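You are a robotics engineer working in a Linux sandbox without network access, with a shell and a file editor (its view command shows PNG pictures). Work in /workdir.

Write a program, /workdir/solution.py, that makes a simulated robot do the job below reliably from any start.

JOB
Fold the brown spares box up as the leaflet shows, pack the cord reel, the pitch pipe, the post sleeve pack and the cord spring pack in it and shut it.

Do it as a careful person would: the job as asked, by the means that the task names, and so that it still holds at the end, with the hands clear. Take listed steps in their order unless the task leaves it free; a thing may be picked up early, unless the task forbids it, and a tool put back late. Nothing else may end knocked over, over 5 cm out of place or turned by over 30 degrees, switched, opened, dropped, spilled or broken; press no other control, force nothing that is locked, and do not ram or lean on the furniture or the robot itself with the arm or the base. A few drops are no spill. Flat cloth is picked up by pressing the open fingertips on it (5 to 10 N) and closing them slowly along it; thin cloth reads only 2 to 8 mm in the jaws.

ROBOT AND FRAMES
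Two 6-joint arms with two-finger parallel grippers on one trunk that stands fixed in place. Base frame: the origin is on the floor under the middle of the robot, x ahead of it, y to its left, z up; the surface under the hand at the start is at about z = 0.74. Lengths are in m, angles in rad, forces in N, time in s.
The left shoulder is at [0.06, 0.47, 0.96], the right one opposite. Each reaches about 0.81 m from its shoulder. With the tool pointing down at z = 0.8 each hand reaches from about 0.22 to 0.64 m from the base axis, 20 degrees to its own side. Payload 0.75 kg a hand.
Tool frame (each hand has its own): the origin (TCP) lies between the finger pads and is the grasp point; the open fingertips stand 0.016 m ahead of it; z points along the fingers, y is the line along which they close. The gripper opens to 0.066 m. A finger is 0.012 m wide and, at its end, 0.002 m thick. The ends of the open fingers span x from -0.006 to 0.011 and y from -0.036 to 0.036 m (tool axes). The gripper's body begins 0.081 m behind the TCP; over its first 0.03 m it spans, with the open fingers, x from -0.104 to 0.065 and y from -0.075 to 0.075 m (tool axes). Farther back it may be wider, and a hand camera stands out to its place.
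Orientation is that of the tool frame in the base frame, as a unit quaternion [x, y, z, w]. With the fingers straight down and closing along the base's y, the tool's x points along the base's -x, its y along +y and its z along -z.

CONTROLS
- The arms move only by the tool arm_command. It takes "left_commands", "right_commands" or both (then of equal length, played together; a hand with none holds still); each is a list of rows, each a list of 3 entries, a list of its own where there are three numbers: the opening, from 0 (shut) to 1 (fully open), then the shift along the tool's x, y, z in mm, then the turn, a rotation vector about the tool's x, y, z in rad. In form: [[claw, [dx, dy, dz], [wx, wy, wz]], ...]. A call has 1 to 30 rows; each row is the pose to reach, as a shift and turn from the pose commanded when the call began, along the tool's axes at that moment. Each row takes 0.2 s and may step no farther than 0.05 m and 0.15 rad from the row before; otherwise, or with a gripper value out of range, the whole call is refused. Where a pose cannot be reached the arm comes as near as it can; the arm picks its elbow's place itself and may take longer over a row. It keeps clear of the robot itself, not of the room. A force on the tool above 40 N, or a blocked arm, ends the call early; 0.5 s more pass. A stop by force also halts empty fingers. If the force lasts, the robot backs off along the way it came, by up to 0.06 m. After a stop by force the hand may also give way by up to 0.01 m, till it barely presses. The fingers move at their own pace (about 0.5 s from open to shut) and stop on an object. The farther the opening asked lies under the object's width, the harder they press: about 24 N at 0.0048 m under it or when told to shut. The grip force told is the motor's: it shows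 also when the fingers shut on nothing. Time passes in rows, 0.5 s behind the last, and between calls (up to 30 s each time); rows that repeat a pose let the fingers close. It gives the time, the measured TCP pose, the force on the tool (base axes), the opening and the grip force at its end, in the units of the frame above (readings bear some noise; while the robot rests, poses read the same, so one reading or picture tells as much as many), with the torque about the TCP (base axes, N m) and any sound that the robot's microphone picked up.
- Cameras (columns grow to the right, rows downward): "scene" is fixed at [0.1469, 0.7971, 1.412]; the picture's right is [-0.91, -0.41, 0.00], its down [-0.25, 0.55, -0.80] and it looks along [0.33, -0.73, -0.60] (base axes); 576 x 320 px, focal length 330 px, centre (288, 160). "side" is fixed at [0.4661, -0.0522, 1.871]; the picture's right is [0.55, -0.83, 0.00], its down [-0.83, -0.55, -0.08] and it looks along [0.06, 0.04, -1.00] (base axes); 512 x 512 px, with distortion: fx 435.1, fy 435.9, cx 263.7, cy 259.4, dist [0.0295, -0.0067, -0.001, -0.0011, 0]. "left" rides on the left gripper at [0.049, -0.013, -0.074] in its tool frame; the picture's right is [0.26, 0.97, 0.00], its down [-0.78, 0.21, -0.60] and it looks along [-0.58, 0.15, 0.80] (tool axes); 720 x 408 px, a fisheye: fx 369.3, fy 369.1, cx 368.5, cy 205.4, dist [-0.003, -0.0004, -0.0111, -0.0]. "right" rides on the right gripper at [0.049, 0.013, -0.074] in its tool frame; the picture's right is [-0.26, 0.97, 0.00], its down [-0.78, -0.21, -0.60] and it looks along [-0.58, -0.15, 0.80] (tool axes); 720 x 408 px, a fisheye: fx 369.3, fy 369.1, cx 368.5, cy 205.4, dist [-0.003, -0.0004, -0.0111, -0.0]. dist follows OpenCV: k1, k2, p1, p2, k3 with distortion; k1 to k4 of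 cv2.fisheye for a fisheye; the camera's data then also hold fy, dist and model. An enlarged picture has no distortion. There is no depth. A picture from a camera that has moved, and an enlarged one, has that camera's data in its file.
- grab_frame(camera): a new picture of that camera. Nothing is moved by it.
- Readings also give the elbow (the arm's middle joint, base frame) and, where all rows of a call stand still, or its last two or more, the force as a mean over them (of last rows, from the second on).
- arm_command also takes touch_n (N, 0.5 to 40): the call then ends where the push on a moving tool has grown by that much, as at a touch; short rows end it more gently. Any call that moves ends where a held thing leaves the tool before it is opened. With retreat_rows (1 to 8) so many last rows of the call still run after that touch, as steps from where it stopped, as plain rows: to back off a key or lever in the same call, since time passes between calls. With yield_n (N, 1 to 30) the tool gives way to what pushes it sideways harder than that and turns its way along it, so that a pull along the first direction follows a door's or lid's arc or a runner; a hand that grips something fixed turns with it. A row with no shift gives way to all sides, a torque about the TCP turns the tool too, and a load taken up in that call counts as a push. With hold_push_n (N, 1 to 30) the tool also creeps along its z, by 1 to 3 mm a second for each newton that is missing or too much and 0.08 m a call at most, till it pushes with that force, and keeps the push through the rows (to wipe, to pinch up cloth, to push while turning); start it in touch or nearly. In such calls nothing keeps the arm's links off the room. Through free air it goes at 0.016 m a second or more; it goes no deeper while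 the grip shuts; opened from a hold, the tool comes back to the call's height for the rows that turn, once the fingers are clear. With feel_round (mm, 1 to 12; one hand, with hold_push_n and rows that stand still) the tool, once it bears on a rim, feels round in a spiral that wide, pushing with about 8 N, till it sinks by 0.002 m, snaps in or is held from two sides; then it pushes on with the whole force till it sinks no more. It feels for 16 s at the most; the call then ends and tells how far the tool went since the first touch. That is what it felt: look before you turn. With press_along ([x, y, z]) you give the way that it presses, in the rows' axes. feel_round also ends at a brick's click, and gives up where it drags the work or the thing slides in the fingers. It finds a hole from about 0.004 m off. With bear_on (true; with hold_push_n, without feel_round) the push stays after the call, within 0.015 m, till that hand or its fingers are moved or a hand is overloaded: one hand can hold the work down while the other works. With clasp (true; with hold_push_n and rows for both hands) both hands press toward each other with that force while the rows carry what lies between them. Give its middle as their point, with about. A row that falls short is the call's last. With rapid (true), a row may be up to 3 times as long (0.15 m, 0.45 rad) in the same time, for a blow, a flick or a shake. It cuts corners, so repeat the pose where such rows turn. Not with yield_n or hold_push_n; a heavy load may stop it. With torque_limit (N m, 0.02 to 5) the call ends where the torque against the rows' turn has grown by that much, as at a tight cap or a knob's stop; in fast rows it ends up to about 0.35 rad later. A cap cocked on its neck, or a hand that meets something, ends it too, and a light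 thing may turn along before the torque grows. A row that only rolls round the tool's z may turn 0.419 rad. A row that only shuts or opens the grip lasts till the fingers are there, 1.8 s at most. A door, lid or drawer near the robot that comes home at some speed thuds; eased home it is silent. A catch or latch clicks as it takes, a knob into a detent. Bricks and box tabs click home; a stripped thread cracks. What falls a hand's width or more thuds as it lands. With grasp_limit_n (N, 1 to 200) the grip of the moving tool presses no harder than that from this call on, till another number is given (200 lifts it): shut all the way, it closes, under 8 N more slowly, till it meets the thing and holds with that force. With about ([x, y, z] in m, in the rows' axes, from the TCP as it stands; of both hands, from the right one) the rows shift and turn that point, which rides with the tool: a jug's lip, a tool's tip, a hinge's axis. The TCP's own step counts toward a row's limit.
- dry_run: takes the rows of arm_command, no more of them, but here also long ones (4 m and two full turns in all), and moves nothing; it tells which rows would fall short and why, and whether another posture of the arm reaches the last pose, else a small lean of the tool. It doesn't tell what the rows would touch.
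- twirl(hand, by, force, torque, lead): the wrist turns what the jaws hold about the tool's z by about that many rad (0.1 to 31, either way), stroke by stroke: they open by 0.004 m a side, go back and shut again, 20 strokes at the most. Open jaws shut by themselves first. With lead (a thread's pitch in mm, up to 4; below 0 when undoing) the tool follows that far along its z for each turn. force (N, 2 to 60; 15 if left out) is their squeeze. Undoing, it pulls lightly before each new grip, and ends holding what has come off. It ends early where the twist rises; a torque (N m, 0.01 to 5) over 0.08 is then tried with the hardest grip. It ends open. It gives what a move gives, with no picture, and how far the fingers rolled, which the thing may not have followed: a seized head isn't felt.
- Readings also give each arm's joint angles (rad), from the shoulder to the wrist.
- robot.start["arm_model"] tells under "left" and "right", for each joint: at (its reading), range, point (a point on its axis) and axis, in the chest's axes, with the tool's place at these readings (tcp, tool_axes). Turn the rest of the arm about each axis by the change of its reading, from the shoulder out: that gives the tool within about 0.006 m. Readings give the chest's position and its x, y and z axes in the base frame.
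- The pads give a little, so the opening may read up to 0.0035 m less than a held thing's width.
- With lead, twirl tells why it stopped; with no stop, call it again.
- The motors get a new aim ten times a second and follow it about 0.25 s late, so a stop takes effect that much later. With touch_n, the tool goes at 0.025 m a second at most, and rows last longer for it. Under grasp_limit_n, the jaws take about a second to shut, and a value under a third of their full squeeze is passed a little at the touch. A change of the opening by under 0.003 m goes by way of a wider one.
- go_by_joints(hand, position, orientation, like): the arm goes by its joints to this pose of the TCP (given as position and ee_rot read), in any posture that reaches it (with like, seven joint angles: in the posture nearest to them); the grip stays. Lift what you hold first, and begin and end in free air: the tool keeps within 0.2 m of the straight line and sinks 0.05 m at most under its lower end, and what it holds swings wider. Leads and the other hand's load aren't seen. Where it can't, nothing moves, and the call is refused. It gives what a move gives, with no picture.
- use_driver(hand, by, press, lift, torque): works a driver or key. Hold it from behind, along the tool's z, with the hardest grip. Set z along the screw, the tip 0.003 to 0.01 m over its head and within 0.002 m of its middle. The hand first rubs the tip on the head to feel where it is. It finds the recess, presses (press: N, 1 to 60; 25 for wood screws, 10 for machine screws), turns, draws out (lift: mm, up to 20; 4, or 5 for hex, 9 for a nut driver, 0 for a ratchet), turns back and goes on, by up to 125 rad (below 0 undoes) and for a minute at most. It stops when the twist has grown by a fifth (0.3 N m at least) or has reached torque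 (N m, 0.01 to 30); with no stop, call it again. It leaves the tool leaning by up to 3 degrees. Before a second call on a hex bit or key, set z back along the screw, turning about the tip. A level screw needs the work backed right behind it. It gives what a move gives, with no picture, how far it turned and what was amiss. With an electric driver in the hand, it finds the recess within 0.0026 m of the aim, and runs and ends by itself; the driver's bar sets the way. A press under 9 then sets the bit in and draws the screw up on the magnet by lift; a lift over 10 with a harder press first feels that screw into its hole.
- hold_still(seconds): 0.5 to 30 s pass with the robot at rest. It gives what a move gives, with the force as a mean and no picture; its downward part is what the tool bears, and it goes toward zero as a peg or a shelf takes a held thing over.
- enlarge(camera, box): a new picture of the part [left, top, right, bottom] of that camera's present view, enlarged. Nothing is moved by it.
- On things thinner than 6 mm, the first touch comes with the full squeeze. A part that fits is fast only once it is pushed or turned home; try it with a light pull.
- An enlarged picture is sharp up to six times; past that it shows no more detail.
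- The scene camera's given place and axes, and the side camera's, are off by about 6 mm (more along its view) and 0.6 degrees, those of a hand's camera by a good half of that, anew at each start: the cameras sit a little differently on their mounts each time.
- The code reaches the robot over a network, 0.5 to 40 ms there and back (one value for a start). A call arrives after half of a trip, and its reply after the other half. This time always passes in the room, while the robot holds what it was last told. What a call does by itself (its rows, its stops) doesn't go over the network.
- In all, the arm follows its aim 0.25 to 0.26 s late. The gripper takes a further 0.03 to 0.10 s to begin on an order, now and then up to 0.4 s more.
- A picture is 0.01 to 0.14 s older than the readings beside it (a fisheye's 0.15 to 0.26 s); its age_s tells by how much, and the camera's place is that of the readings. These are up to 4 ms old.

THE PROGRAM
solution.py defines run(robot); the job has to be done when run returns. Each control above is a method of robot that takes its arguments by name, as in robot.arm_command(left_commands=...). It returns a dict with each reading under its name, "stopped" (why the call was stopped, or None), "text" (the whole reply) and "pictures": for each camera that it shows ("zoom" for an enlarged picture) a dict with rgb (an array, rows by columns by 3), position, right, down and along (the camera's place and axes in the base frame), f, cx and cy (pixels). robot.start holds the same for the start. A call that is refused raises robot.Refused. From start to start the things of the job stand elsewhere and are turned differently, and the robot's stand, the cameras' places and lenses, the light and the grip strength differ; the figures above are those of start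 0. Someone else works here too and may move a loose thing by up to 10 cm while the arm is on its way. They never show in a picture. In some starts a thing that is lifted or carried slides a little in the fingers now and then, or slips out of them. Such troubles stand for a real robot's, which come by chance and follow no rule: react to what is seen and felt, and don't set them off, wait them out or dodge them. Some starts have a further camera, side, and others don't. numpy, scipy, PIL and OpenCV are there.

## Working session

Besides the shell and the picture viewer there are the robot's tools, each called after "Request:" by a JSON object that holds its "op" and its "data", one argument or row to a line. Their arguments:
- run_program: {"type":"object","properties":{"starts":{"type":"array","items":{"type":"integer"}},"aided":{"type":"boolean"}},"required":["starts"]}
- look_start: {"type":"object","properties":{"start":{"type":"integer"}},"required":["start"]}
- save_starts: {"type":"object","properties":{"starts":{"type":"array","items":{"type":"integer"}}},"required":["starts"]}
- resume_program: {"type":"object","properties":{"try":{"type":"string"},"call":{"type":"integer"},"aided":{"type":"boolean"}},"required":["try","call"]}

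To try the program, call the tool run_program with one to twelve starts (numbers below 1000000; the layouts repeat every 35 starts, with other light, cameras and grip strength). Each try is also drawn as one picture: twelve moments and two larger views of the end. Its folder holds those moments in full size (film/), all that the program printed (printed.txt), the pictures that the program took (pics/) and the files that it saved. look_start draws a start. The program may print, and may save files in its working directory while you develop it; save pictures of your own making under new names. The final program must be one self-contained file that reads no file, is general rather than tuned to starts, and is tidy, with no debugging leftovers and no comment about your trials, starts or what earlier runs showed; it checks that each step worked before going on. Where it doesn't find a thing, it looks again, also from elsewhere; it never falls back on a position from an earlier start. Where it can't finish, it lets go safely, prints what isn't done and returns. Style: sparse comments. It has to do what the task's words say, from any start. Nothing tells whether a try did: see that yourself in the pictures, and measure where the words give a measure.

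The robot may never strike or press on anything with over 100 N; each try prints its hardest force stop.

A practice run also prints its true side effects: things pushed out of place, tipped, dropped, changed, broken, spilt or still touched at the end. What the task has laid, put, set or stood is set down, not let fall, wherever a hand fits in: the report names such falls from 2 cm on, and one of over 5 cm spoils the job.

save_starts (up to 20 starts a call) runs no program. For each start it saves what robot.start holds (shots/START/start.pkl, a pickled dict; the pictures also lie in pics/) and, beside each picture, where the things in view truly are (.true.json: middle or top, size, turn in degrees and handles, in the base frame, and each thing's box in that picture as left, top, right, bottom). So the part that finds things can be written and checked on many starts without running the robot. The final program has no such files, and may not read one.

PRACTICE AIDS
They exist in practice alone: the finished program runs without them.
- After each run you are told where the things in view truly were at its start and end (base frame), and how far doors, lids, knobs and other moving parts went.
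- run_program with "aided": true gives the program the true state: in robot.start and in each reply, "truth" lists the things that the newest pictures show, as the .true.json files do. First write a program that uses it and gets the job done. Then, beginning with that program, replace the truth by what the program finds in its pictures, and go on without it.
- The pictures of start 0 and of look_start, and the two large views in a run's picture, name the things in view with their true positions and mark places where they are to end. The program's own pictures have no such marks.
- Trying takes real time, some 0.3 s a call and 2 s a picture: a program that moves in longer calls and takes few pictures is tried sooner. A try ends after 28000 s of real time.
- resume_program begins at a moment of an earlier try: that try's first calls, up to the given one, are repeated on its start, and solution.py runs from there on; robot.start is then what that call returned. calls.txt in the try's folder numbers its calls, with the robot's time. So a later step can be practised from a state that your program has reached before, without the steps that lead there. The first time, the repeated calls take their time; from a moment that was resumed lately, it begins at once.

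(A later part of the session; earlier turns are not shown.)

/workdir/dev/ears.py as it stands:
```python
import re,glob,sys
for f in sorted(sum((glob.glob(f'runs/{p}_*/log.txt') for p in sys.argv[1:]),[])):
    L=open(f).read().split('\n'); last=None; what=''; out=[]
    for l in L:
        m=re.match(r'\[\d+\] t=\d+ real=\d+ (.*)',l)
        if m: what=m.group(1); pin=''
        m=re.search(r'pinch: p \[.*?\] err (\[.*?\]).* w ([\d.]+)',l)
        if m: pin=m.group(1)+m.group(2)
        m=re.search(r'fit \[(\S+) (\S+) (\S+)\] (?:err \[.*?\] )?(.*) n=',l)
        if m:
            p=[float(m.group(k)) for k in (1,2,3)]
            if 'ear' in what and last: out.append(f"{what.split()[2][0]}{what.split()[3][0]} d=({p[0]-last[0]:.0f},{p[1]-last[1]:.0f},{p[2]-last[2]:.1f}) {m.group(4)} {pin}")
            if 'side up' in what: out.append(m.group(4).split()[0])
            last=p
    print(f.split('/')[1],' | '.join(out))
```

```bash
cd /workdir; python3 dev/ears.py 099 | cut -c1-400; for s in 8 1; do echo "== $s"; sed -n '/rolling the front/,$p' runs/099_start$s/log.txt | grep -v "near: misfit\|handsS" | cut -c1-170; done
```

```text
099_start1 ns d=(2,-1,0.7) NS=11  | FS=88(90) | ns d=(2,0,0.0) NS=92(91) NFE=-34(-32) NBE=-32(-32)  | NS=92(91) | ff d=(-0,-0,0.1) FFE=92(92) [-0.1 1.7 0.1]21.3 | nf d=(0,1,-0.1) NFE=94(92) [0.9 -0.1 -1.1]21.3 | ff d=(-1,2,0.1) FRONT=51(40) WT=40(56) IW=8(17) FFE=92(89)  | nf d=(-1,0,0.1) FRONT=51(40) WT=40(54) IW=8(17) NFE=94(90) 
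099_start11 ns d=(1,-0,-0.1) NS=11  | FS=86(88) | ns d=(1,0,0.0) NS=90 NFE=-34(-34) NBE=-34(-34)  | NS=90 | ff d=(-0,0,0.0) FFE=92(92) [0.6 1.2 0.9]21.0 | nf d=(1,-1,-0.3) NFE=88(91) [1.0 1.5 -0.8]20.6 | ff d=(1,-1,-0.2) WT=40(45) IW=8(2) FFE=92(92)  | nf d=(-1,0,0.2) WT=40(45) IW=8(2) NFE=88(91) 
099_start115 ns d=(2,2,-0.1) NS=11  | FS=90(89) | ns d=(1,0,0.0) NS=90(89) NFE=-30(-27) NBE=-30(-27)  | NS=90(89) | ff d=(-0,-0,0.0) FFE=92(91) [0.5 -0.3 0.7]20.8 | nf d=(4,8,-3.8) NFE=54(54)  | nf d=(1,-1,0.0) NFE=92(92) [0.6 -0.1 -1.0]21.2
099_start13 ns d=(0,-1,-0.5) NS=10  | FS=86(87) | ns d=(2,1,0.1) NS=88(87) NFE=-14(-18) NBE=-20(-18)  | NS=88(87) | ff d=(0,-0,0.0) FFE=92(91) [0.8 -0.6 -0.7]21.1 | nf d=(0,0,0.0) NFE=90(91) [0.2 0.2 -0.7]21.3
099_start14 ns d=(1,0,0.0) NS=13  | FS=88 | ns d=(2,1,0.1) NS=88 NFE=-16(-19) NBE=-20(-19)  | NS=88 | ff d=(-0,0,0.1) FFE=92(90) [-0.4 -1.7 -3.6]21.0 | nf d=(-0,-1,0.0) NFE=92(91) [1.4 1.1 1.6]21.4
099_start15 ns d=(1,-0,0.1) NS=11  | FS=88 | ns d=(2,1,-0.2) NS=92 NFE=-40(-40) NBE=-40(-40)  | NS=92 | ff d=(-0,1,0.2) FFE=92(90) [-0.5 -2.2 -4.7]21.0 | nf d=(0,-2,-0.2) NFE=88(93) [-0.9 0.5 -2.1]21.0
099_start2 ns d=(-1,-1,-0.4) NS=11  | FS=84(86) | ns d=(1,0,0.0) NS=88 NFE=-22(-22) NBE=-24(-22)  | NS=88 | ff d=(-0,-0,0.0) FFE=92(91) [1.2 -1.2 0.0]20.5 | nf d=(1,0,-0.1) NFE=92(92) [1.3 -0.1 1.0]20.8
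099_start24 ns d=(1,0,-0.5) NS=11  | FS=92 | ns d=(2,-1,0.1) NS=94(93) NFE=-40(-40) NBE=-42(-40)  | NS=94(93) | ff d=(0,0,-0.1) FFE=90(92) [0.2 0.7 2.8]20.7 | nf d=(1,-2,0.1) NS=94(86) NFE=92(94) [-0.9 -1.1 -0.8]20.8
099_start3 ns d=(0,-2,-0.2) NS=11  | FS=86(86) | ns d=(2,3,0.2) NS=92(92) NFE=-38(-39) NBE=-38(-39)  | NS=92(92) | ff d=(1,1,0.0) FFE=90(91) [2.5 -1.4 1.6]21.3 | nf d=(0,-0,0.0) NFE=90(91) [0.6 -0.6 0.7]21.3
099_start4 ns d=(1,0,0.4) NS=11  | FS=86(89) | ns d=(2,1,-0.3) NS=94(93) NFE=-42(-40) NBE=-42(-40)  | NS=94(93) | ff d=(0,0,0.0) FFE=94(92) [0.1 0.8 0.1]20.6 | nf d=(1,-0,0.0) NS=94(88) NFE=90(92) [0.4 0.2 0.3]20.8
099_start8 ns d=(1,0,0.2) NS=11  | FS=90 | ns d=(2,1,0.0) NS=90 NFE=-30(-30) NBE=-30(-30)  | NS=90 | ff d=(-0,1,0.0) FFE=90(91) [-0.4 -0.8 0.5]21.0 | nf d=(0,-0,-0.1) NFE=90(91) [1.7 -0.3 -0.7]21.3 | ff d=(3,0,-0.1) IW=8(2) FFE=88(90)  | nf d=(-0,0,0.0) IW=8(2) NFE=90(91) 
099_start9 ns d=(2,-2,0.4) NS=11  | FS=84 | ns d=(1,-1,-0.1) NS=90 NFE=-24(-22) NBE=-22(-22)  | NS=90 | ff d=(0,-0,0.0) FFE=90(91) [-0.2 -1.9 -1.7]21.1 | nf d=(2,-9,9.5) NFE=54(60) [-3.2 -9.1 -8.5]22.4 | nf d=(1,0,0.0) NS=90(84) NFE=92(92) [-0.1 1.7 0.8]20.9
== 8
[234] t=328 real=649 rolling the front wall over
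    [245] under: p [55.0 -189.0 7.0] err [-0.5 -2.0 -1.3] F [-7.0 -2.0 3.0] w 0.0 N 22 
    [247] 72: p [57.0 -65.0 55.0] err [2.1 1.9 6.3] F [-6.0 -4.0 7.0] w 60.5 N 2 
    [248] 96: p [56.0 -66.0 35.0] err [1.0 -2.4 -1.0] F [-6.0 -4.0 5.0] w 56.7 N 1 
  [248] FAILED: injected
  [262] t=366 fit [423.4 -21.0 179.5] err [-5.6 1.0 -1.1] FRONT=47(50) IW=8(2) n=586/633 mis=0.002
Once more, rolling the front wall over: injected.
[262] t=366 real=707 freeing the far front ear
    [272] leant: p [100.0 -49.0 41.0] err [-3.3 0.6 -1.2] F [-20.0 -12.0 3.0] w 0.0 N 25 
  [278] t=386 fit [426.0 -21.0 179.4] err [-3.0 1.0 -1.5] IW=8(2) FFE=88(90) n=645/709 mis=0.003
[278] t=386 real=737 freeing the near front ear
    [288] leant: p [-98.0 -51.0 45.0] err [5.8 -1.3 2.1] F [9.0 7.0 -4.0] w 0.0 N 26 
  [294] t=406 fit [425.8 -20.5 179.4] err [-3.2 0.5 -1.4] IW=8(2) NFE=90(91) n=535/629 mis=0.004
[294] t=406 real=770 moving the box into reach
    [303] pressed: p [-3.0 -24.0 2.0] err [-2.6 -3.5 -2.4] F [-1.0 0.0 19.0] w 0.0 N 26 
    [303] pressed: p [-3.0 243.0 2.0] err [-3.3 3.3 -1.8] F [-2.0 1.0 21.0] w 0.0 N 25 
    [304] dragged: p [-4.0 -29.0 2.0] err [-1.7 -3.2 -1.8] F [9.0 12.0 2.0] w 0.0 N 26 
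    [304] dragged: p [-3.0 239.0 3.0] err [-2.1 4.3 -1.5] F [-5.0 10.0 15.0] w 0.0 N 26 
    [305] dragged: p [-6.0 -39.0 2.0] err [-0.9 -3.5 -1.6] F [9.0 11.0 5.0] w 0.0 N 26 
    [305] dragged: p [-3.0 227.0 3.0] err [-0.6 2.3 -1.0] F [-5.0 10.0 11.0] w 0.0 N 25 
    [306] dragged: p [-12.0 -54.0 3.0] err [-0.6 -0.9 -1.5] F [8.0 9.0 4.0] w 0.0 N 26 
    [306] dragged: p [-4.0 206.0 3.0] err [0.5 -0.4 -0.8] F [-4.0 8.0 9.0] w 0.0 N 26 
    [307] dragged: p [-17.0 -68.0 3.0] err [-1.1 0.5 -1.4] F [9.0 10.0 0.0] w 0.0 N 25 
    [307] dragged: p [-7.0 190.0 3.0] err [-0.2 -1.4 -0.9] F [-5.0 9.0 10.0] w 0.0 N 26 
    [308] dragged: p [-17.0 -68.0 3.0] err [-1.1 -0.0 -1.4] F [7.0 10.0 2.0] w 0.0 N 25 
    [308] dragged: p [-7.0 190.0 3.0] err [-0.3 -1.8 -1.0] F [-3.0 6.0 9.0] w 0.0 N 25 
  [313] t=426 fit [414.9 21.8 181.4] err [-4.1 0.8 -1.1] IW=8(1) n=605/664 mis=0.004
[313] t=426 real=806 rolling the front wall over
    [323] 72: p [61.0 -60.0 74.0] err [5.7 7.4 25.6] F [-14.0 -11.0 22.0] w 58.4 N 0 
    [324] 96: p [61.0 -56.0 68.0] err [5.6 8.5 31.3] F [-17.0 -11.0 28.0] w 55.6 N 0 
    [325] 120: p [61.0 -53.0 60.0] err [6.2 11.7 35.2] F [-14.0 -11.0 28.0] w 47.9 N 0 
    [326] 140: p [62.0 -54.0 53.0] err [6.6 15.3 36.5] F [-12.0 -7.0 26.0] w 38.1 N 0 
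    [327] 155: p [62.0 -57.0 50.0] err [7.4 16.3 39.3] F [-12.0 -8.0 27.0] w 28.7 N 0 
   >> 329 stopped in row 1 (left hand): the force on the tool passed its limit at 45 N (the readings are from after the stop); the commanded pose is now the measured one
  [329] FAILED: stopped in row 1 (left hand): the force on the tool passed its limit at 45 N (the readings are from after the stop); the commanded pose is now the measure
  [341] t=462 fit [419.4 -3.9 179.7] err [-3.6 1.1 -1.1] FRONT=48(50) WT=90(55) IW=90(2) n=527/585 mis=0.002
Once more, rolling the front wall over: stopped in row 1 (left hand): the force on the tool passed its limit at 45 N (the readings are from after the stop); the commanded
[341] t=462 real=860 rolling the front wall over
    [348] 72: p [59.0 -70.0 56.0] err [3.7 -5.7 -0.8] F [-10.0 -11.0 4.0] w 66.1 N 0 
   >> 349 stopped in row 3 (left hand): the held thing left the tool; the commanded pose is now the measured one
    [350] 96: p [55.0 -70.0 29.0] err [-0.5 -5.7 -7.3] F [-9.0 -7.0 3.0] w 56.7 N 0 
    [351] 120: p [54.0 -70.0 18.0] err [-0.7 -5.4 -6.7] F [-10.0 -9.0 2.0] w 48.6 N 1 
    [352] 140: p [56.0 -75.0 11.0] err [0.6 -6.2 -5.8] F [-11.0 -12.0 2.0] w 38.8 N 1 
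    [353] 155: p [57.0 -79.0 7.0] err [1.7 -5.6 -4.5] F [-12.0 -14.0 3.0] w 29.0 N 1 
    [355] squeezed: p [56.0 -80.0 19.0] err [1.1 3.4 7.5] F [13.0 13.0 -0.0] w 5.6 N 33 
    [356] rocked: p [56.0 -81.0 19.0] err [1.1 2.0 7.0] F [-13.0 -12.0 14.0] w 5.6 N 33 
    [357] open: p [57.0 -84.0 14.0] err [1.5 -1.3 1.0] F [-6.0 -7.0 4.0] w 24.1 N 2 
  [364] t=504 fit [425.6 -5.9 179.7] err [-3.4 1.1 -1.2] FRONT=50(50) WT=90(37) IW=90(1) n=542/584 mis=0.002
Once more, rolling the front wall over: it fell short.
[364] t=504 real=924 moving the box into reach
    [369] pressed: p [-3.0 -24.0 2.0] err [-2.7 -4.1 -2.2] F [-3.0 -4.0 18.0] w 0.0 N 23 
    [369] pressed: p [-5.0 244.0 2.0] err [-5.1 3.8 -1.8] F [-4.0 3.0 22.0] w 0.0 N 26 
    [370] dragged: p [-4.0 -29.0 2.0] err [-1.9 -3.8 -1.7] F [9.0 11.0 4.0] w 0.0 N 23 
    [370] dragged: p [-3.0 239.0 3.0] err [-2.3 4.0 -1.5] F [-8.0 12.0 16.0] w 0.0 N 26 
    [371] dragged: p [-7.0 -39.0 2.0] err [-0.6 -4.0 -1.6] F [8.0 10.0 5.0] w 0.0 N 23 
    [371] dragged: p [-3.0 229.0 3.0] err [0.1 3.2 -1.2] F [-5.0 11.0 13.0] w 0.0 N 26 
    [372] dragged: p [-16.0 -55.0 3.0] err [-0.5 -1.5 -1.2] F [9.0 9.0 1.0] w 0.0 N 23 
    [372] dragged: p [-7.0 204.0 3.0] err [0.3 -1.9 -0.9] F [-5.0 9.0 9.0] w 0.0 N 26 
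    [373] dragged: p [-16.0 -55.0 3.0] err [-0.8 -1.6 -1.2] F [7.0 6.0 2.0] w 0.0 N 23 
    [373] dragged: p [-7.0 204.0 3.0] err [0.2 -2.1 -1.0] F [-4.0 8.0 10.0] w 0.0 N 26 
  [378] t=519 fit [416.8 24.6 181.5] err [-3.2 0.6 -1.4] WT=90(37) IW=90(1) n=549/591 mis=0.002
[378] t=519 real=951 rolling the front wall over
    [388] 72: p [57.0 -67.0 57.0] err [2.0 -2.6 -0.1] F [-12.0 -10.0 5.0] w 66.1 N 0 
   >> 389 stopped in row 3 (left hand): the held thing left the tool; the commanded pose is now the measured one
    [390] 96: p [54.0 -69.0 32.0] err [-0.7 -4.5 -4.0] F [-7.0 -8.0 1.0] w 56.3 N 2 
    [391] 120: p [54.0 -68.0 25.0] err [-0.7 -3.5 -0.0] F [-8.0 -9.0 3.0] w 48.6 N 2 
    [392] 140: p [55.0 -72.0 17.0] err [-0.4 -2.8 0.5] F [-10.0 -11.0 3.0] w 38.8 N 1 
    [393] 155: p [56.0 -75.0 17.0] err [1.0 -1.4 5.8] F [-10.0 -11.0 7.0] w 29.4 N 2 
    [395] squeezed: p [56.0 -81.0 19.0] err [1.4 2.3 7.7] F [9.0 9.0 -4.0] w 5.6 N 32 
    [396] rocked: p [56.0 -83.0 19.0] err [0.7 0.5 7.3] F [-4.0 -5.0 12.0] w 5.9 N 33 
    [397] open: p [55.0 -83.0 17.0] err [0.1 0.1 3.9] F [-9.0 -8.0 -0.0] w 24.1 N 1 
  [403] t=554 fit [419.1 19.8 181.4] err [-3.9 0.8 -1.1] FRONT=50(50) WT=90(33) IW=90(1) n=541/594 mis=0.002
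Traceback (most recent call last):
  File "/tmp/all.py", line 1855, in fold_tray
                lambda: self.box['front_wall'] > 80 and self.box['inner_wall'] > 60, ['front_wall'], FOLDING, 4,
  File "/tmp/all.py", line 1772, in repeat
devlib.Failed: it did not stay as it was put
not done: rolling the front wall over (it did not stay as it was put) t=559 real=1006
== 1
[308] t=419 real=777 rolling the front wall over
    [319] under: p [55.0 -189.0 8.0] err [-0.3 -1.9 -0.1] F [-7.0 -3.0 4.0] w 0.0 N 24 
    [321] 72: p [57.0 -64.0 57.0] err [2.0 3.3 8.3] F [-6.0 -5.0 7.0] w 60.3 N 1 
    [322] 96: p [56.0 -63.0 38.0] err [1.4 1.0 1.2] F [-6.0 -3.0 5.0] w 57.6 N 1 
    [323] 120: p [56.0 -64.0 27.0] err [0.9 1.0 2.5] F [-3.0 -3.0 6.0] w 48.6 N 0 
    [324] 140: p [52.0 -66.0 17.0] err [-3.0 2.8 0.6] F [-4.0 -3.0 7.0] w 37.2 N 3 
  [324] FAILED: injected
  [338] t=462 fit [430.2 32.4 182.7] err [-1.8 -1.6 -0.2] FRONT=51(52) WT=40(56) IW=8(17) n=497/584 mis=0.021
Once more, rolling the front wall over: injected.
[338] t=462 real=843 freeing the far front ear
  [345] FAILED: the box has moved
  [357] t=484 fit [429.4 34.4 182.8] err [-1.6 0.4 -0.1] FRONT=51(40) WT=40(56) IW=8(17) FFE=92(89) n=452/529 mis=0.013
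[357] t=484 real=874 freeing the near front ear
    [363] leant: p [-96.0 -52.0 43.0] err [7.1 -1.7 0.7] F [10.0 7.0 -6.0] w 0.0 N 26 
  [369] t=501 fit [428.8 34.7 182.9] err [-2.2 0.7 0.0] FRONT=51(40) WT=40(54) IW=8(17) NFE=94(90) n=391/474 mis=0.012
[369] t=501 real=900 rolling the front wall over
    [377] 72: p [63.0 -66.0 72.0] err [8.0 0.7 23.5] F [-14.0 -16.0 24.0] w 59.1 N 0 
    [378] 96: p [64.0 -62.0 66.0] err [8.8 1.9 29.9] F [-17.0 -16.0 29.0] w 55.8 N 0 
    [379] 120: p [64.0 -60.0 59.0] err [9.1 4.8 34.3] F [-16.0 -14.0 29.0] w 48.6 N 0 
    [380] 140: p [65.0 -62.0 53.0] err [10.1 7.2 36.2] F [-13.0 -13.0 28.0] w 39.0 N 1 
    [381] 155: p [66.0 -65.0 51.0] err [11.2 8.9 39.4] F [-14.0 -13.0 29.0] w 29.7 N 2 
    [383] squeezed: p [67.0 -78.0 47.0] err [11.7 4.8 35.3] F [2.0 -1.0 20.0] w 21.9 N 33 
    [384] again: p [61.0 -78.0 16.0] err [6.5 -1.5 7.7] F [-7.0 -10.0 5.0] w 25.2 N 0 
    [386] pulled: p [55.0 -80.0 18.0] err [-0.5 3.0 8.5] F [15.0 21.0 -0.0] w 3.3 N 33 
    [386] holder: p [100.0 34.0 33.0] err [1.8 -0.9 0.9] F [0.0 -11.0 11.0] w 1.8 N 33 
    [387] rocked: p [56.0 -81.0 17.0] err [0.9 1.9 7.1] F [-10.0 -10.0 15.0] w 2.7 N 33 
    [388] open: p [54.0 -83.0 11.0] err [-1.4 0.2 -1.4] F [-1.0 -2.0 -3.0] w 23.7 N 0 
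  [394] t=546 fit [430.9 49.6 183.5] err [-2.1 1.6 -0.0] FRONT=25(18) WT=90(66) IW=90(35) n=319/390 mis=0.002
Once more, rolling the front wall over: it fell short.
[394] t=546 real=968 moving the box into reach
    [403] pressed: p [-3.0 -25.0 3.0] err [-2.9 -5.0 -1.4] F [-3.0 -4.0 20.0] w 0.0 N 26 
    [403] pressed: p [-6.0 244.0 3.0] err [-5.7 4.0 -1.5] F [-2.0 0.0 27.0] w 0.0 N 26 
    [404] dragged: p [-4.0 -22.0 3.0] err [-0.8 -5.1 -1.4] F [-3.0 -11.0 18.0] w 0.0 N 26 
    [404] dragged: p [-11.0 247.0 3.0] err [-6.3 4.0 -0.9] F [12.0 -8.0 9.0] w 0.0 N 26 
    [405] dragged: p [-7.0 -15.0 3.0] err [2.2 -4.0 -1.0] F [2.0 -11.0 19.0] w 0.0 N 26 
    [405] dragged: p [-17.0 252.0 3.0] err [-3.3 3.4 -1.0] F [10.0 -5.0 7.0] w 0.0 N 26 
    [406] dragged: p [-21.0 1.0 3.0] err [-0.8 0.3 -1.2] F [1.0 -11.0 15.0] w 0.0 N 26 
    [406] dragged: p [-31.0 262.0 3.0] err [-1.1 1.8 -0.6] F [9.0 -5.0 6.0] w 0.0 N 26 
    [407] dragged: p [-22.0 2.0 3.0] err [-1.8 1.8 -1.1] F [0.0 -11.0 12.0] w 0.0 N 26 
    [407] dragged: p [-31.0 262.0 3.0] err [-1.5 1.9 -0.6] F [5.0 -2.0 4.0] w 0.0 N 26 
  [412] t=565 fit [418.6 29.0 181.7] err [-1.4 -1.0 0.0] FRONT=25(18) WT=90(66) IW=90(34) n=475/562 mis=0.001
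[412] t=565 real=998 rolling the front wall over
    [421] 72: p [59.0 -69.0 60.0] err [4.1 -3.8 3.2] F [-6.0 -7.0 5.0] w 65.7 N 0 
    [422] 96: p [56.0 -67.0 35.0] err [0.7 -2.7 -0.9] F [-7.0 -5.0 5.0] w 56.4 N 0 
    [423] 120: p [54.0 -66.0 24.0] err [-0.5 -1.0 -0.6] F [-7.0 -6.0 5.0] w 48.3 N 0 
    [424] 140: p [53.0 -69.0 17.0] err [-1.6 0.2 -0.0] F [-8.0 -8.0 5.0] w 38.1 N 0 
    [425] 155: p [53.0 -71.0 11.0] err [-2.0 2.1 0.2] F [-9.0 -7.0 4.0] w 29.1 N 0 
    [427] squeezed: p [53.0 -78.0 14.0] err [-2.1 4.9 2.2] F [11.0 11.0 -3.0] w 2.4 N 33 
    [428] rocked: p [53.0 -80.0 14.0] err [-1.7 2.6 2.0] F [-7.0 -6.0 11.0] w 2.7 N 33 
    [429] open: p [54.0 -81.0 12.0] err [-0.7 1.6 -0.4] F [1.0 2.0 1.0] w 23.7 N 0 
  [435] t=599 fit [423.5 42.7 181.0] err [-1.5 -1.3 -0.3] FRONT=14(16) WT=90(66) IW=90(36) n=503/585 mis=0.001
Once more, rolling the front wall over: it fell short.
[435] t=599 real=1049 rolling the front wall over
    [443] 72: p [67.0 -81.0 59.0] err [12.0 -16.2 2.6] F [-12.0 -22.0 14.0] w 66.0 N 0 
    [444] 96: p [58.0 -67.0 35.0] err [2.7 -3.1 -0.9] F [-7.0 -6.0 6.0] w 57.0 N 0 
    [445] 120: p [56.0 -67.0 24.0] err [0.6 -2.3 -0.9] F [-6.0 -7.0 5.0] w 48.9 N 0 
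    [446] 140: p [55.0 -69.0 16.0] err [-0.2 -0.4 -0.5] F [-7.0 -7.0 4.0] w 39.0 N 0 
    [447] 155: p [54.0 -73.0 11.0] err [-0.8 0.7 -0.3] F [-10.0 -8.0 5.0] w 28.8 N 0 
    [449] squeezed: p [54.0 -78.0 13.0] err [-1.2 5.4 1.8] F [10.0 11.0 -4.0] w 2.4 N 32 
    [450] rocked: p [53.0 -80.0 13.0] err [-2.0 3.0 1.5] F [-9.0 -8.0 11.0] w 2.7 N 33 
    [451] open: p [54.0 -79.0 14.0] err [-1.1 4.1 1.3] F [-10.0 -7.0 2.0] w 23.7 N 0 
  [457] t=632 fit [427.1 50.6 179.2] err [-1.9 -1.4 -0.0] FRONT=21(19) WT=90(66) IW=90(37) NS=90(81) n=436/535 mis=0.002
Traceback (most recent call last):
  File "/tmp/all.py", line 1855, in fold_tray
                lambda: self.box['front_wall'] > 80 and self.box['inner_wall'] > 60, ['front_wall'], FOLDING, 4,
  File "/tmp/all.py", line 1772, in repeat
devlib.Failed: it did not stay as it was put
not done: rolling the front wall over (it did not stay as it was put) t=637 real=1103
```

```bash
cd /workdir; for s in 14 3; do echo "== $s"; grep -B7 -A6 ">>.*passed its limit" runs/099_start$s/log.txt | grep -v "near: misfit" | cut -c1-190; done; echo; sed -n '/near front ear/,/rolling/p' runs/099_start9/log.txt | cut -c1-170;  sed -n '/near front ear/,/rolling/p' runs/088_start2/log.txt | cut -c1-170; grep -c "passed its limit" runs/09[5-7]*/log.txt runs/088*/log.txt | grep -v ":0"
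```

```text
== 14
    [153] shut: p [120.0 108.0 2.0] err [-2.1 -0.7 -1.0] F [-7.0 1.0 4.0] w 44.5 N 20 
    [155] rolled: p [119.0 107.0 14.0] err [1.0 -1.9 -1.7] F [7.0 -4.0 -7.0] w 44.5 N 20 
  [163] t=203 fit [403.0 23.8 181.0] err [1.0 0.8 0.5] FS=10 n=405/408 mis=0.001
[163] t=203 real=442 moving the box into reach
    [172] pressed: p [-3.0 -24.0 3.0] err [-2.8 -4.2 -1.1] F [0.0 -0.0 22.0] w 0.0 N 16 
    [172] pressed: p [-3.0 245.0 3.0] err [-2.8 4.6 -0.8] F [-4.0 2.0 27.0] w 0.0 N 16 
   >> 173 stopped in row 1 (right hand): the force on the tool passed its limit at 40 N (the readings are from after the stop); the commanded pose is now the measured one
  [173] FAILED: stopped in row 1 (right hand): the force on the tool passed its limit at 40 N (the readings are from after the stop); the commanded pose is now the measured one
  [185] t=226 fit [405.2 25.4 181.2] err [1.2 1.4 0.3]  n=406/410 mis=0.001
Once more, moving the box into reach: stopped in row 1 (right hand): the force on the tool passed its limit at 40 N (the readings are from after the stop); the commanded pose is now the meas
[185] t=226 real=480 moving the box into reach
    [194] pressed: p [-3.0 -24.0 3.0] err [-3.0 -4.2 -1.2] F [-1.0 -3.0 23.0] w 0.0 N 16 
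== 3
    [58] width 48.6 
    [60] width 48.6 
    [61] width 48.6 
[64] t=91 real=190 moving the box into reach
    [74] pressed: p [-2.0 -23.0 3.0] err [-2.4 -3.1 -1.0] F [-5.0 -4.0 21.0] w 0.0 N 26 
    [74] pressed: p [0.0 242.0 3.0] err [0.3 1.7 -0.9] F [-6.0 6.0 22.0] w 0.0 N 25 
   >> 75 stopped in row 1 (left hand): the force on the tool passed its limit at 40 N (the readings are from after the stop); the commanded pose is now the measured one
  [75] FAILED: stopped in row 1 (left hand): the force on the tool passed its limit at 40 N (the readings are from after the stop); the commanded pose is now the measured one
  [87] t=116 fit [439.6 69.9 180.7] err [2.6 -0.1 -0.1]  n=598/609 mis=0.001
Once more, moving the box into reach: stopped in row 1 (left hand): the force on the tool passed its limit at 40 N (the readings are from after the stop); the commanded pose is now the measu
[87] t=116 real=236 moving the box into reach
    [96] pressed: p [-1.0 -20.0 3.0] err [-1.2 -0.0 -0.8] F [-2.0 -2.0 18.0] w 0.0 N 22 

[240] t=318 real=644 folding the near front ear in
    [248] near: misfit 0.001 shift [-0.2 1.1 -0.1] 94
    [250] 105: p [-20.0 -77.0 20.0] err [1.2 -0.7 -0.0] F [-6.0 -7.0 1.0] w 65.9 N 0 
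    [251] back: p [-76.0 -145.0 14.0] err [3.8 -0.2 -0.5] F [7.0 5.0 -6.0] w 50.0 N 0 
    [253] pinch: p [-91.0 -56.0 8.0] err [-3.2 -9.1 -8.5] F [-10.0 -19.0 4.0] w 22.4 N 4 
  [259] t=349 fit [423.9 23.1 192.3] err [-0.1 -0.9 0.1] NFE=54(60) n=632/691 mis=0.001
Once more, folding the near front ear in: it fell short.
[259] t=349 real=696 folding the near front ear in
    [267] near: misfit 0.000 shift [-1.3 -0.8 -0.2] 75
    [269] 105: p [-22.0 -77.0 20.0] err [-0.2 -0.8 0.8] F [-6.0 -9.0 2.0] w 65.9 N 0 
    [270] back: p [-80.0 -145.0 14.0] err [-1.0 -0.1 -0.7] F [4.0 6.0 -5.0] w 50.0 N 0 
    [272] pinch: p [-88.0 -46.0 18.0] err [-0.1 1.7 0.8] F [-2.0 -6.0 2.0] w 20.9 N 0 
  [278] t=380 fit [424.6 23.4 192.3] err [0.6 -1.6 -0.2] NS=90(84) NFE=92(92) n=637/680 mis=0.001
[278] t=380 real=744 moving the box into reach
    [286] near: misfit 0.000 shift [0.1 -0.8 -0.1] 102
    [287] pressed: p [1.0 -19.0 3.0] err [0.7 0.9 -0.9] F [1.0 2.0 8.0] w 0.0 N 14 
    [287] pressed: p [-2.0 242.0 2.0] err [-2.2 2.2 -2.0] F [-2.0 1.0 14.0] w 0.0 N 17 
    [288] dragged: p [-1.0 -20.0 3.0] err [-0.0 0.4 -0.9] F [6.0 12.0 1.0] w 0.0 N 14 
    [288] dragged: p [-8.0 241.0 3.0] err [-2.3 2.3 -1.5] F [12.0 -0.0 4.0] w 0.0 N 16 
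    [289] dragged: p [-3.0 -23.0 3.0] err [-0.5 -1.0 -1.0] F [5.0 11.0 -1.0] w 0.0 N 14 
    [289] dragged: p [-19.0 239.0 3.0] err [-3.1 1.1 -1.5] F [11.0 -1.0 3.0] w 0.0 N 16 
    [290] dragged: p [-5.0 -26.0 3.0] err [0.0 -1.4 -1.0] F [6.0 10.0 -0.0] w 0.0 N 14 
    [290] dragged: p [-36.0 234.0 3.0] err [-1.8 0.3 -1.2] F [9.0 -1.0 2.0] w 0.0 N 16 
    [291] dragged: p [-8.0 -28.0 3.0] err [0.5 -0.9 -0.7] F [6.0 11.0 -1.0] w 0.0 N 15 
    [291] dragged: p [-56.0 228.0 3.0] err [1.3 0.0 -1.2] F [10.0 -2.0 2.0] w 0.0 N 17 
    [292] dragged: p [-9.0 -28.0 3.0] err [-0.3 -1.1 -0.9] F [6.0 11.0 -1.0] w 0.0 N 15 
    [292] dragged: p [-58.0 228.0 3.0] err [-0.9 -0.3 -1.4] F [9.0 -2.0 1.0] w 0.0 N 17 
  [297] t=400 fit [410.1 28.1 185.8] err [0.1 -0.9 -0.0]  n=654/694 mis=0.001
[297] t=400 real=781 rolling the front wall over
[306] t=401 real=794 folding the near front ear in
    [314] near: misfit 0.002 shift [-0.7 -0.8 0.1] 24
    [316] 105: p [-20.0 -78.0 13.0] err [1.2 -2.1 0.1] F [-5.0 -5.0 4.0] w 65.9 N 0 
    [317] back: p [-77.0 -145.0 16.0] err [2.2 0.2 0.6] F [6.0 3.0 -5.0] w 49.7 N 0 
    [319] pinch: p [-84.0 -57.0 10.0] err [3.6 -9.7 -5.4] F [-5.0 -15.0 3.0] w 21.3 N 0 
  [326] t=442 fit [416.9 35.9 191.7] err [-4.1 0.9 -0.4] NFE=50(52) n=618/652 mis=0.001
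[326] t=442 real=855 folding the near front ear in
    [334] near: misfit 0.000 shift [-0.5 0.6 -0.1] 115
    [336] 105: p [-22.0 -79.0 10.0] err [-0.7 -2.9 -2.4] F [-5.0 -6.0 3.0] w 65.9 N 0 
    [337] back: p [-79.0 -146.0 15.0] err [0.1 -0.6 -0.2] F [4.0 5.0 -5.0] w 50.0 N 0 
    [339] pinch: p [-90.0 -49.0 14.0] err [-1.7 -2.0 -1.7] F [-2.0 -4.0 2.0] w 20.8 N 0 
  [345] t=472 fit [417.3 36.5 191.7] err [-4.7 1.5 -0.2] NFE=92(92) n=589/635 mis=0.001
[345] t=472 real=902 moving the box into reach
    [351] near: misfit 0.000 shift [0.3 -1.1 0.0] 115
    [352] pressed: p [-4.0 -23.0 3.0] err [-3.9 -2.8 -1.2] F [-0.0 -2.0 18.0] w 0.0 N 24 
    [352] pressed: p [-1.0 241.0 2.0] err [-1.3 1.0 -2.3] F [1.0 1.0 14.0] w 0.0 N 25 
    [353] dragged: p [-4.0 -20.0 3.0] err [-3.5 -0.7 -0.8] F [-5.0 -13.0 12.0] w 0.0 N 24 
    [353] dragged: p [-10.0 244.0 2.0] err [-3.7 2.9 -1.8] F [11.0 -2.0 -0.0] w 0.0 N 25 
    [354] dragged: p [-4.0 -18.0 3.0] err [-2.6 -0.2 -0.8] F [-6.0 -12.0 11.0] w 0.0 N 24 
    [354] dragged: p [-18.0 243.0 2.0] err [-2.3 1.3 -1.8] F [11.0 -1.0 -0.0] w 0.0 N 26 
    [355] dragged: p [-3.0 -16.0 3.0] err [-0.3 -0.6 -0.8] F [-6.0 -12.0 10.0] w 0.0 N 23 
    [355] dragged: p [-36.0 242.0 2.0] err [-0.6 -1.0 -1.7] F [10.0 -4.0 -2.0] w 0.0 N 25 
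    [356] dragged: p [-3.0 -13.0 3.0] err [1.9 -0.2 -0.8] F [-7.0 -12.0 9.0] w 0.0 N 24 
    [356] dragged: p [-50.0 243.0 2.0] err [0.1 -0.7 -1.6] F [9.0 -3.0 -2.0] w 0.0 N 26 
    [357] dragged: p [-2.0 -13.0 3.0] err [1.9 -0.1 -0.7] F [-3.0 -6.0 9.0] w 0.0 N 23 
    [357] dragged: p [-51.0 243.0 3.0] err [-0.7 -0.8 -1.5] F [9.0 -3.0 -3.0] w 0.0 N 26 
  [362] t=491 fit [418.6 26.7 188.3] err [-4.4 0.7 -0.0]  n=641/680 mis=0.001
[362] t=491 real=928 rolling the front wall over
runs/088_start11/log.txt:2
runs/088_start12/log.txt:6
runs/088_start2/log.txt:2
```

```bash
cd /workdir; sed -n '/def drag/,/self.box = to/p' dev/old/src_095/e_fold.py; cat dev/drags.py; python3 dev/drags.py 099 2>&1 | tail -50 | cut -c1-200; grep -h -A1 "^\[.*moving the box" runs/099*/log.txt | head -0; for p in 095 099; do grep -h "pressed: p \[-\?[0-9.]* \(-2\|-1\|24\|23\)" runs/${p}_*/log.txt | sed 's/.*F \[//; s/\].*//' | awk '{print $3}' | sort -n | tr '\n' ' '; echo; done
```

```text
    def drag(self, to):
        """Draws the blank over the table under two fingertips."""
        box, rig = self.box, self.rig
        spots = {self.front: (0, -20), self.back: (0, 240)}
        turns = {a: reaching(a, [box.at(*s, 3), to.at(*s, 3)]) for a, s in spots.items()}

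        pull = {a: unit(to.at(*s) - box.at(*s)) * 2.5 for a, s in spots.items()}
        far = max(np.linalg.norm(to.at(*s) - box.at(*s)) for s in spots.values())

        def on(share):
            b = box.changed((to.state - box.state) * share)
            return {a: [Goal(standing(b.at(*s, 3), turns[a]), force=pull[a] * (share > 0) - Z * 6.5)] for a, s in spots.items()}

        self.approach({a: Goal(box.at(*s, 20), turns[a], 0) for a, s in spots.items()})
        rig.move(on(0), speed=0.05, wait=1)
        self.note('pressed', self.front, None)
        self.note('pressed', self.back)
        for gone in [d for d in (0.006, 0.016, *np.arange(0.035, far, 0.03)) if d < far - 0.004] + [far, far]:
            rig.move(on(gone / far), speed=0.05)
            self.note('dragged', self.front, None)
            self.note('dragged', self.back, None)
            for a in spots:
                pull[a] += np.clip((a.aim[0] - a.pose[0]) * [500, 500, 0], -2.5, 2.5)
        rig.rise(*spots)
        self.box = to
import re,sys
for d in sys.argv[1:]:
    L=open(d+'/log.txt').read().split('\n'); last=None; out=[]; mv=False; D=[]
    for l in L:
        g=re.search(r'fit \[(\S+) (\S+) (\S+)\]',l)
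        if 'moving the box' in l: mv=True; D=[]
        if 'dragged' in l: D.append(re.search(r'p \[(\S+) (\S+) ',l).groups())
        if g:
            p=[float(x) for x in g.groups()]
            if last and mv and D: out.append(f"f({float(D[-2][0]):.0f},{float(D[-2][1])+20:.0f})b({float(D[-1][0]):.0f},{float(D[-1][1])-240:.0f})>({p[0]-last[0]:.0f},{p[1]-last[1]:.0f},{p[2]-last[2]:.0f})")
            elif mv and D: out.append('first')
            last=p; mv=False
    print(d[5:],' '.join(out))
Traceback (most recent call last):
  File "/workdir/dev/drags.py", line 3, in <module>
    L=open(d+'/log.txt').read().split('\n'); last=None; out=[]; mv=False; D=[]
      ~~~~^^^^^^^^^^^^^^
FileNotFoundError: [Errno 2] No such file or directory: '099/log.txt'
9.0 11.0 11.0 11.0 11.0 11.0 11.0 11.0 12.0 12.0 12.0 12.0 12.0 12.0 12.0 12.0 12.0 13.0 13.0 13.0 13.0 13.0 14.0 14.0 14.0 14.0 14.0 14.0 14.0 14.0 14.0 15.0 15.0 15.0 15.0 15.0 16.0 16.0 16.0 16.0 16.0 16.0 17.0 17.0 17.0 17.0 17.0 17.0 17.0 17.0 18.0 18.0 18.0 18.0 18.0 18.0 18.0 18.0 18.0 18.0 18.0 18.0 19.0 19.0 19.0 19.0 19.0 19.0 19.0 19.0 19.0 19.0 20.0 20.0 21.0 21.0 21.0 21.0 22.0 22.0 22.0 22.0 23.0 27.0 
5.0 5.0 6.0 7.0 8.0 8.0 8.0 8.0 8.0 9.0 10.0 11.0 12.0 13.0 13.0 13.0 13.0 14.0 14.0 14.0 14.0 15.0 15.0 15.0 15.0 15.0 15.0 16.0 16.0 16.0 16.0 16.0 16.0 17.0 17.0 17.0 17.0 17.0 17.0 17.0 17.0 18.0 18.0 18.0 18.0 18.0 18.0 18.0 18.0 19.0 19.0 19.0 19.0 19.0 20.0 20.0 20.0 20.0 20.0 20.0 21.0 21.0 21.0 21.0 21.0 21.0 22.0 22.0 22.0 22.0 22.0 22.0 22.0 22.0 22.0 22.0 22.0 22.0 22.0 22.0 23.0 23.0 23.0 23.0 23.0 23.0 23.0 24.0 24.0 24.0 24.0 24.0 24.0 24.0 24.0 25.0 25.0 26.0 26.0 26.0 27.0 27.0 27.0 27.0 27.0 27.0 27.0 29.0 29.0 29.0 
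```

```bash
cd /workdir; python3 dev/drags.py runs/097* runs/099_*/ | cut -c1-420; grep -c "moving the box" runs/098*/printed.txt
```

```text
097_start52 first f(-23,16)b(39,8)>(-2,-6,8) f(-23,5)b(3,7)>(-7,-3,2) f(-22,8)b(-13,12)>(-13,-8,0) f(7,-21)b(24,-17)>(13,17,3)
097_start57 first f(-8,16)b(-31,18)>(-8,-13,-3) f(16,-17)b(20,-16)>(16,13,1)
097_start58 first f(10,-5)b(21,-4)>(12,3,2)
097_start63 first f(-38,18)b(48,4)>(-4,-5,10) f(-34,5)b(8,3)>(-9,-3,3) f(-26,0)b(2,-1)>(-6,0,2) f(-29,7)b(-13,9)>(-15,-7,2) f(5,-21)b(26,-20)>(11,17,3)
099_start1/ first f(-37,9)b(1,2)>(-7,-4,2) f(-29,0)b(3,-1)>(-7,2,2) f(-20,-1)b(1,1)>(-6,-2,1) f(-23,6)b(-12,8)>(-13,-6,1) f(10,-20)b(26,-16)>(16,18,3) f(-22,22)b(-31,22)>(-12,-21,-2)
099_start11/ first f(-29,-5)b(14,-7)>(-8,6,4) f(-31,9)b(-14,10)>(-14,-7,1) f(6,-22)b(24,-20)>(13,21,4) f(-15,-47)b(-3,-47)>(-8,42,2)
099_start115/ first f(-29,-5)b(13,-8)>(-10,-6,-5) f(-17,-24)b(9,-22)>(-7,-22,-4) f(-12,14)b(-34,15)>(-11,14,3)
099_start13/ first f(-3,-6)b(-42,-10)>(-8,5,-4) f(-5,6)b(-28,8)>(-6,-7,-3) f(16,-19)b(20,-19)>(18,17,1)
099_start14/ first f(-20,-9)b(-26,-6)>(-15,6,-0) f(-22,8)b(-21,7)>(-12,-6,-1) f(14,-17)b(20,-14)>(18,16,1)
099_start15/ first f(-26,6)b(-17,7)>(-15,-3,1) f(8,-17)b(26,-17)>(12,14,3)
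099_start2/ first f(-6,18)b(38,13)>(8,-10,7) f(-24,14)b(-11,14)>(-12,-10,1) f(6,-16)b(27,-15)>(11,14,4)
099_start24/ first f(-8,-14)b(-31,-13)>(-9,-11,3) f(-14,6)b(-25,8)>(-7,6,2) f(12,-20)b(20,-17)>(17,-20,-2)
099_start3/ f(-30,42)b(-26,43)>(-23,-37,1) f(-17,13)b(-20,15)>(-7,-11,-1) f(9,-21)b(22,-18)>(13,20,2)
099_start4/ first f(-36,6)b(3,1)>(-9,-2,2) f(-24,0)b(3,1)>(-9,-1,3) f(-27,6)b(-13,8)>(-13,-5,1) f(9,-22)b(21,-17)>(14,19,2)
099_start8/ first f(-27,8)b(-16,10)>(-16,-2,2) f(10,-19)b(22,-17)>(13,15,2) f(-17,-48)b(-7,-50)>(-11,42,2) f(-16,-35)b(-7,-36)>(-9,30,2)
099_start9/ first f(2,-4)b(-22,-4)>(-5,3,-2) f(26,-19)b(19,-21)>(25,16,-2) f(-9,-8)b(-58,-12)>(-14,5,-6) f(-2,-67)b(-1,-68)>(3,56,0)
runs/098_start101/printed.txt:2
runs/098_start102/printed.txt:1
runs/098_start103/printed.txt:1
runs/098_start104/printed.txt:2
runs/098_start105/printed.txt:1
runs/098_start110/printed.txt:0
runs/098_start111/printed.txt:2
runs/098_start112/printed.txt:1
runs/098_start115/printed.txt:1
runs/098_start123/printed.txt:0
runs/098_start124/printed.txt:0
runs/098_start129/printed.txt:1
```

```bash
cd /workdir; python3 dev/drags.py runs/095_*/ runs/096_*/ | cut -c1-330; sed -n '/moving the box/,+16p' runs/099_start1/log.txt | grep -v misfit | sed -n 16,52p | cut -c1-140
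```

```text
095_start51/ 
095_start52/ first f(-11,13)b(61,0)>(7,-5,7) f(-18,7)b(23,3)>(-1,-3,5) f(-17,-21)b(4,-19)>(-10,17,3)
095_start55/ first f(-23,9)b(-22,10)>(-12,-7,-1) f(12,-20)b(22,-19)>(16,16,1)
095_start56/ first f(6,-15)b(28,-14)>(13,10,3) f(-16,-16)b(-6,-15)>(-9,13,2) f(-14,26)b(-21,25)>(-6,-23,-2)
095_start57/ first f(-5,5)b(-27,3)>(-2,-4,-2) f(-22,14)b(-29,8)>(-9,-5,-2) f(15,-17)b(16,-16)>(13,13,0) f(-15,17)b(-29,17)>(-9,-18,-2)
095_start58/ first f(14,-1)b(30,-1)>(17,2,3)
095_start60/ first f(-19,24)b(-31,22)>(-12,-20,-2) f(-12,10)b(-21,12)>(-10,-11,-1) f(15,-18)b(27,-18)>(18,18,2)
095_start61/ first f(5,27)b(77,16)>(11,-18,9) f(-11,13)b(23,9)>(-2,-6,3) f(-14,-21)b(11,-20)>(-3,18,4)
095_start62/ first f(-12,36)b(3,33)>(-5,-30,2) f(-8,-20)b(12,-20)>(1,15,3)
095_start63/ first f(-39,19)b(38,7)>(-5,-4,8) f(-36,9)b(7,7)>(-4,-3,3) f(-30,3)b(-4,3)>(-7,-2,1) f(-24,2)b(2,0)>(-1,0,1) f(-23,1)b(-3,1)>(-6,-2,1) f(-26,7)b(-11,7)>(-9,-4,1) f(2,-16)b(28,-16)>(9,14,4)
095_start64/ first f(-14,4)b(-21,4)>(-9,-3,-1) f(17,-19)b(26,-19)>(16,13,1)
095_start65/ first f(9,-6)b(33,-7)>(12,5,4)
096_start57/ first f(-4,5)b(-29,5)>(-3,-6,-2) f(-15,6)b(-26,7)>(-11,-5,-2) f(17,-20)b(20,-17)>(17,18,1)
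096_start63/ first f(-32,17)b(59,2)>(-6,-5,10) f(-27,7)b(23,1)>(-2,0,5) f(-24,4)b(3,6)>(-1,-2,2) f(-23,2)b(-8,4)>(-5,-0,0) f(-29,9)b(-16,10)>(-10,-6,-0) f(-7,-29)b(16,-29)>(3,24,4)
  [90] t=122 fit [441.5 30.6 173.6] err [-0.5 -0.4 -0.2]  n=654/662 mis=0.001
Once more, moving the box into reach: it fell short.
[90] t=122 real=244 moving the box into reach
    [99] pressed: p [-2.0 -23.0 3.0] err [-2.1 -3.2 -0.8] F [-1.0 -2.0 24.0] w 0.0 N 26 
    [99] pressed: p [1.0 238.0 4.0] err [1.4 -2.1 -0.1] F [1.0 0.0 8.0] w 0.0 N 26 
    [100] dragged: p [-5.0 -23.0 4.0] err [1.2 -3.9 -0.5] F [13.0 5.0 6.0] w 0.0 N 26 
    [100] dragged: p [1.0 238.0 4.0] err [0.7 -3.1 -0.1] F [1.0 -3.0 11.0] w 0.0 N 25 
    [101] dragged: p [-18.0 -19.0 4.0] err [-2.0 -1.7 -0.2] F [11.0 2.0 8.0] w 0.0 N 26 
    [101] dragged: p [1.0 239.0 4.0] err [-0.9 -3.3 -0.4] F [0.0 -4.0 10.0] w 0.0 N 26 
    [102] dragged: p [-33.0 -14.0 4.0] err [-0.7 0.0 -0.3] F [13.0 4.0 6.0] w 0.0 N 26 
    [102] dragged: p [1.0 241.0 4.0] err [-2.1 -3.1 -0.2] F [-1.0 -6.0 10.0] w 0.0 N 26 
    [103] dragged: p [-37.0 -11.0 4.0] err [-3.8 2.5 -0.4] F [8.0 3.0 3.0] w 0.0 N 26 
    [103] dragged: p [1.0 242.0 4.0] err [-1.7 -1.7 -0.1] F [-6.0 -4.0 11.0] w 0.0 N 26 
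  [108] t=141 fit [434.1 26.6 175.3] err [-0.9 -0.4 -0.1]  n=650/656 mis=0.001
Once more, moving the box into reach: it fell short.
[108] t=141 real=283 moving the box into reach
Once more, moving the box into reach: it fell short.
[126] t=160 real=322 moving the box into reach
    [135] pressed: p [-4.0 -26.0 3.0] err [-3.5 -5.7 -0.8] F [-3.0 -2.0 24.0] w 0.0 N 26 
    [135] pressed: p [-1.0 241.0 4.0] err [-0.6 1.1 0.1] F [-5.0 5.0 5.0] w 0.0 N 24 
    [136] dragged: p [-7.0 -26.0 4.0] err [-1.5 -5.9 -0.3] F [13.0 6.0 9.0] w 0.0 N 26 
    [136] dragged: p [-1.0 241.0 4.0] err [-0.8 0.5 0.1] F [-6.0 4.0 8.0] w 0.0 N 24 
    [137] dragged: p [-18.0 -22.0 3.0] err [-0.8 -3.3 -0.6] F [12.0 3.0 8.0] w 0.0 N 26 
    [137] dragged: p [0.0 241.0 4.0] err [-0.5 0.5 0.1] F [-7.0 6.0 6.0] w 0.0 N 24 
    [138] dragged: p [-20.0 -21.0 4.0] err [-3.0 -1.6 -0.4] F [9.0 -1.0 9.0] w 0.0 N 26 
    [138] dragged: p [1.0 241.0 4.0] err [0.6 0.4 0.2] F [-6.0 5.0 5.0] w 0.0 N 24 
  [143] t=177 fit [421.5 26.6 178.8] err [-0.5 -0.4 0.0]  n=637/644 mis=0.001
  [162] cal n=1947 med=0.16 [0.421 0.026 3.12] err [-1.4 -1.2 -0.1]
      left [-2.0 2.0 -3.0 -7.0 3.0 -38.0 -0.0 1.0 1.0 1.0 -1.0 2.0 5.0 -4.0 2.0 -3.0]
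      right [5.0 2.0 -2.0 -2.0 6.0 -14.0 0.0 -1.0 2.0 -1.0 -3.0 -2.0 6.0 2.0 -9.0 -1.0]
      scene [1.0 -11.0 3.0 2.0 -7.0 -2.0]
[162] t=200 real=418 moving the box into reach
[197] t=244 real=502 moving the box into reach
    [205] pressed: p [-1.0 -23.0 3.0] err [-1.5 -2.8 -1.5] F [-9.0 -11.0 18.0] w 0.0 N 25 
    [205] pressed: p [-2.0 243.0 3.0] err [-1.7 2.6 -1.2] F [-6.0 4.0 29.0] w 0.0 N 26 
    [206] dragged: p [2.0 -28.0 3.0] err [-0.0 -4.4 -1.2] F [4.0 8.0 5.0] w 0.0 N 25 
    [206] dragged: p [5.0 238.0 3.0] err [0.1 1.7 -0.9] F [-14.0 10.0 22.0] w 0.0 N 26 
```

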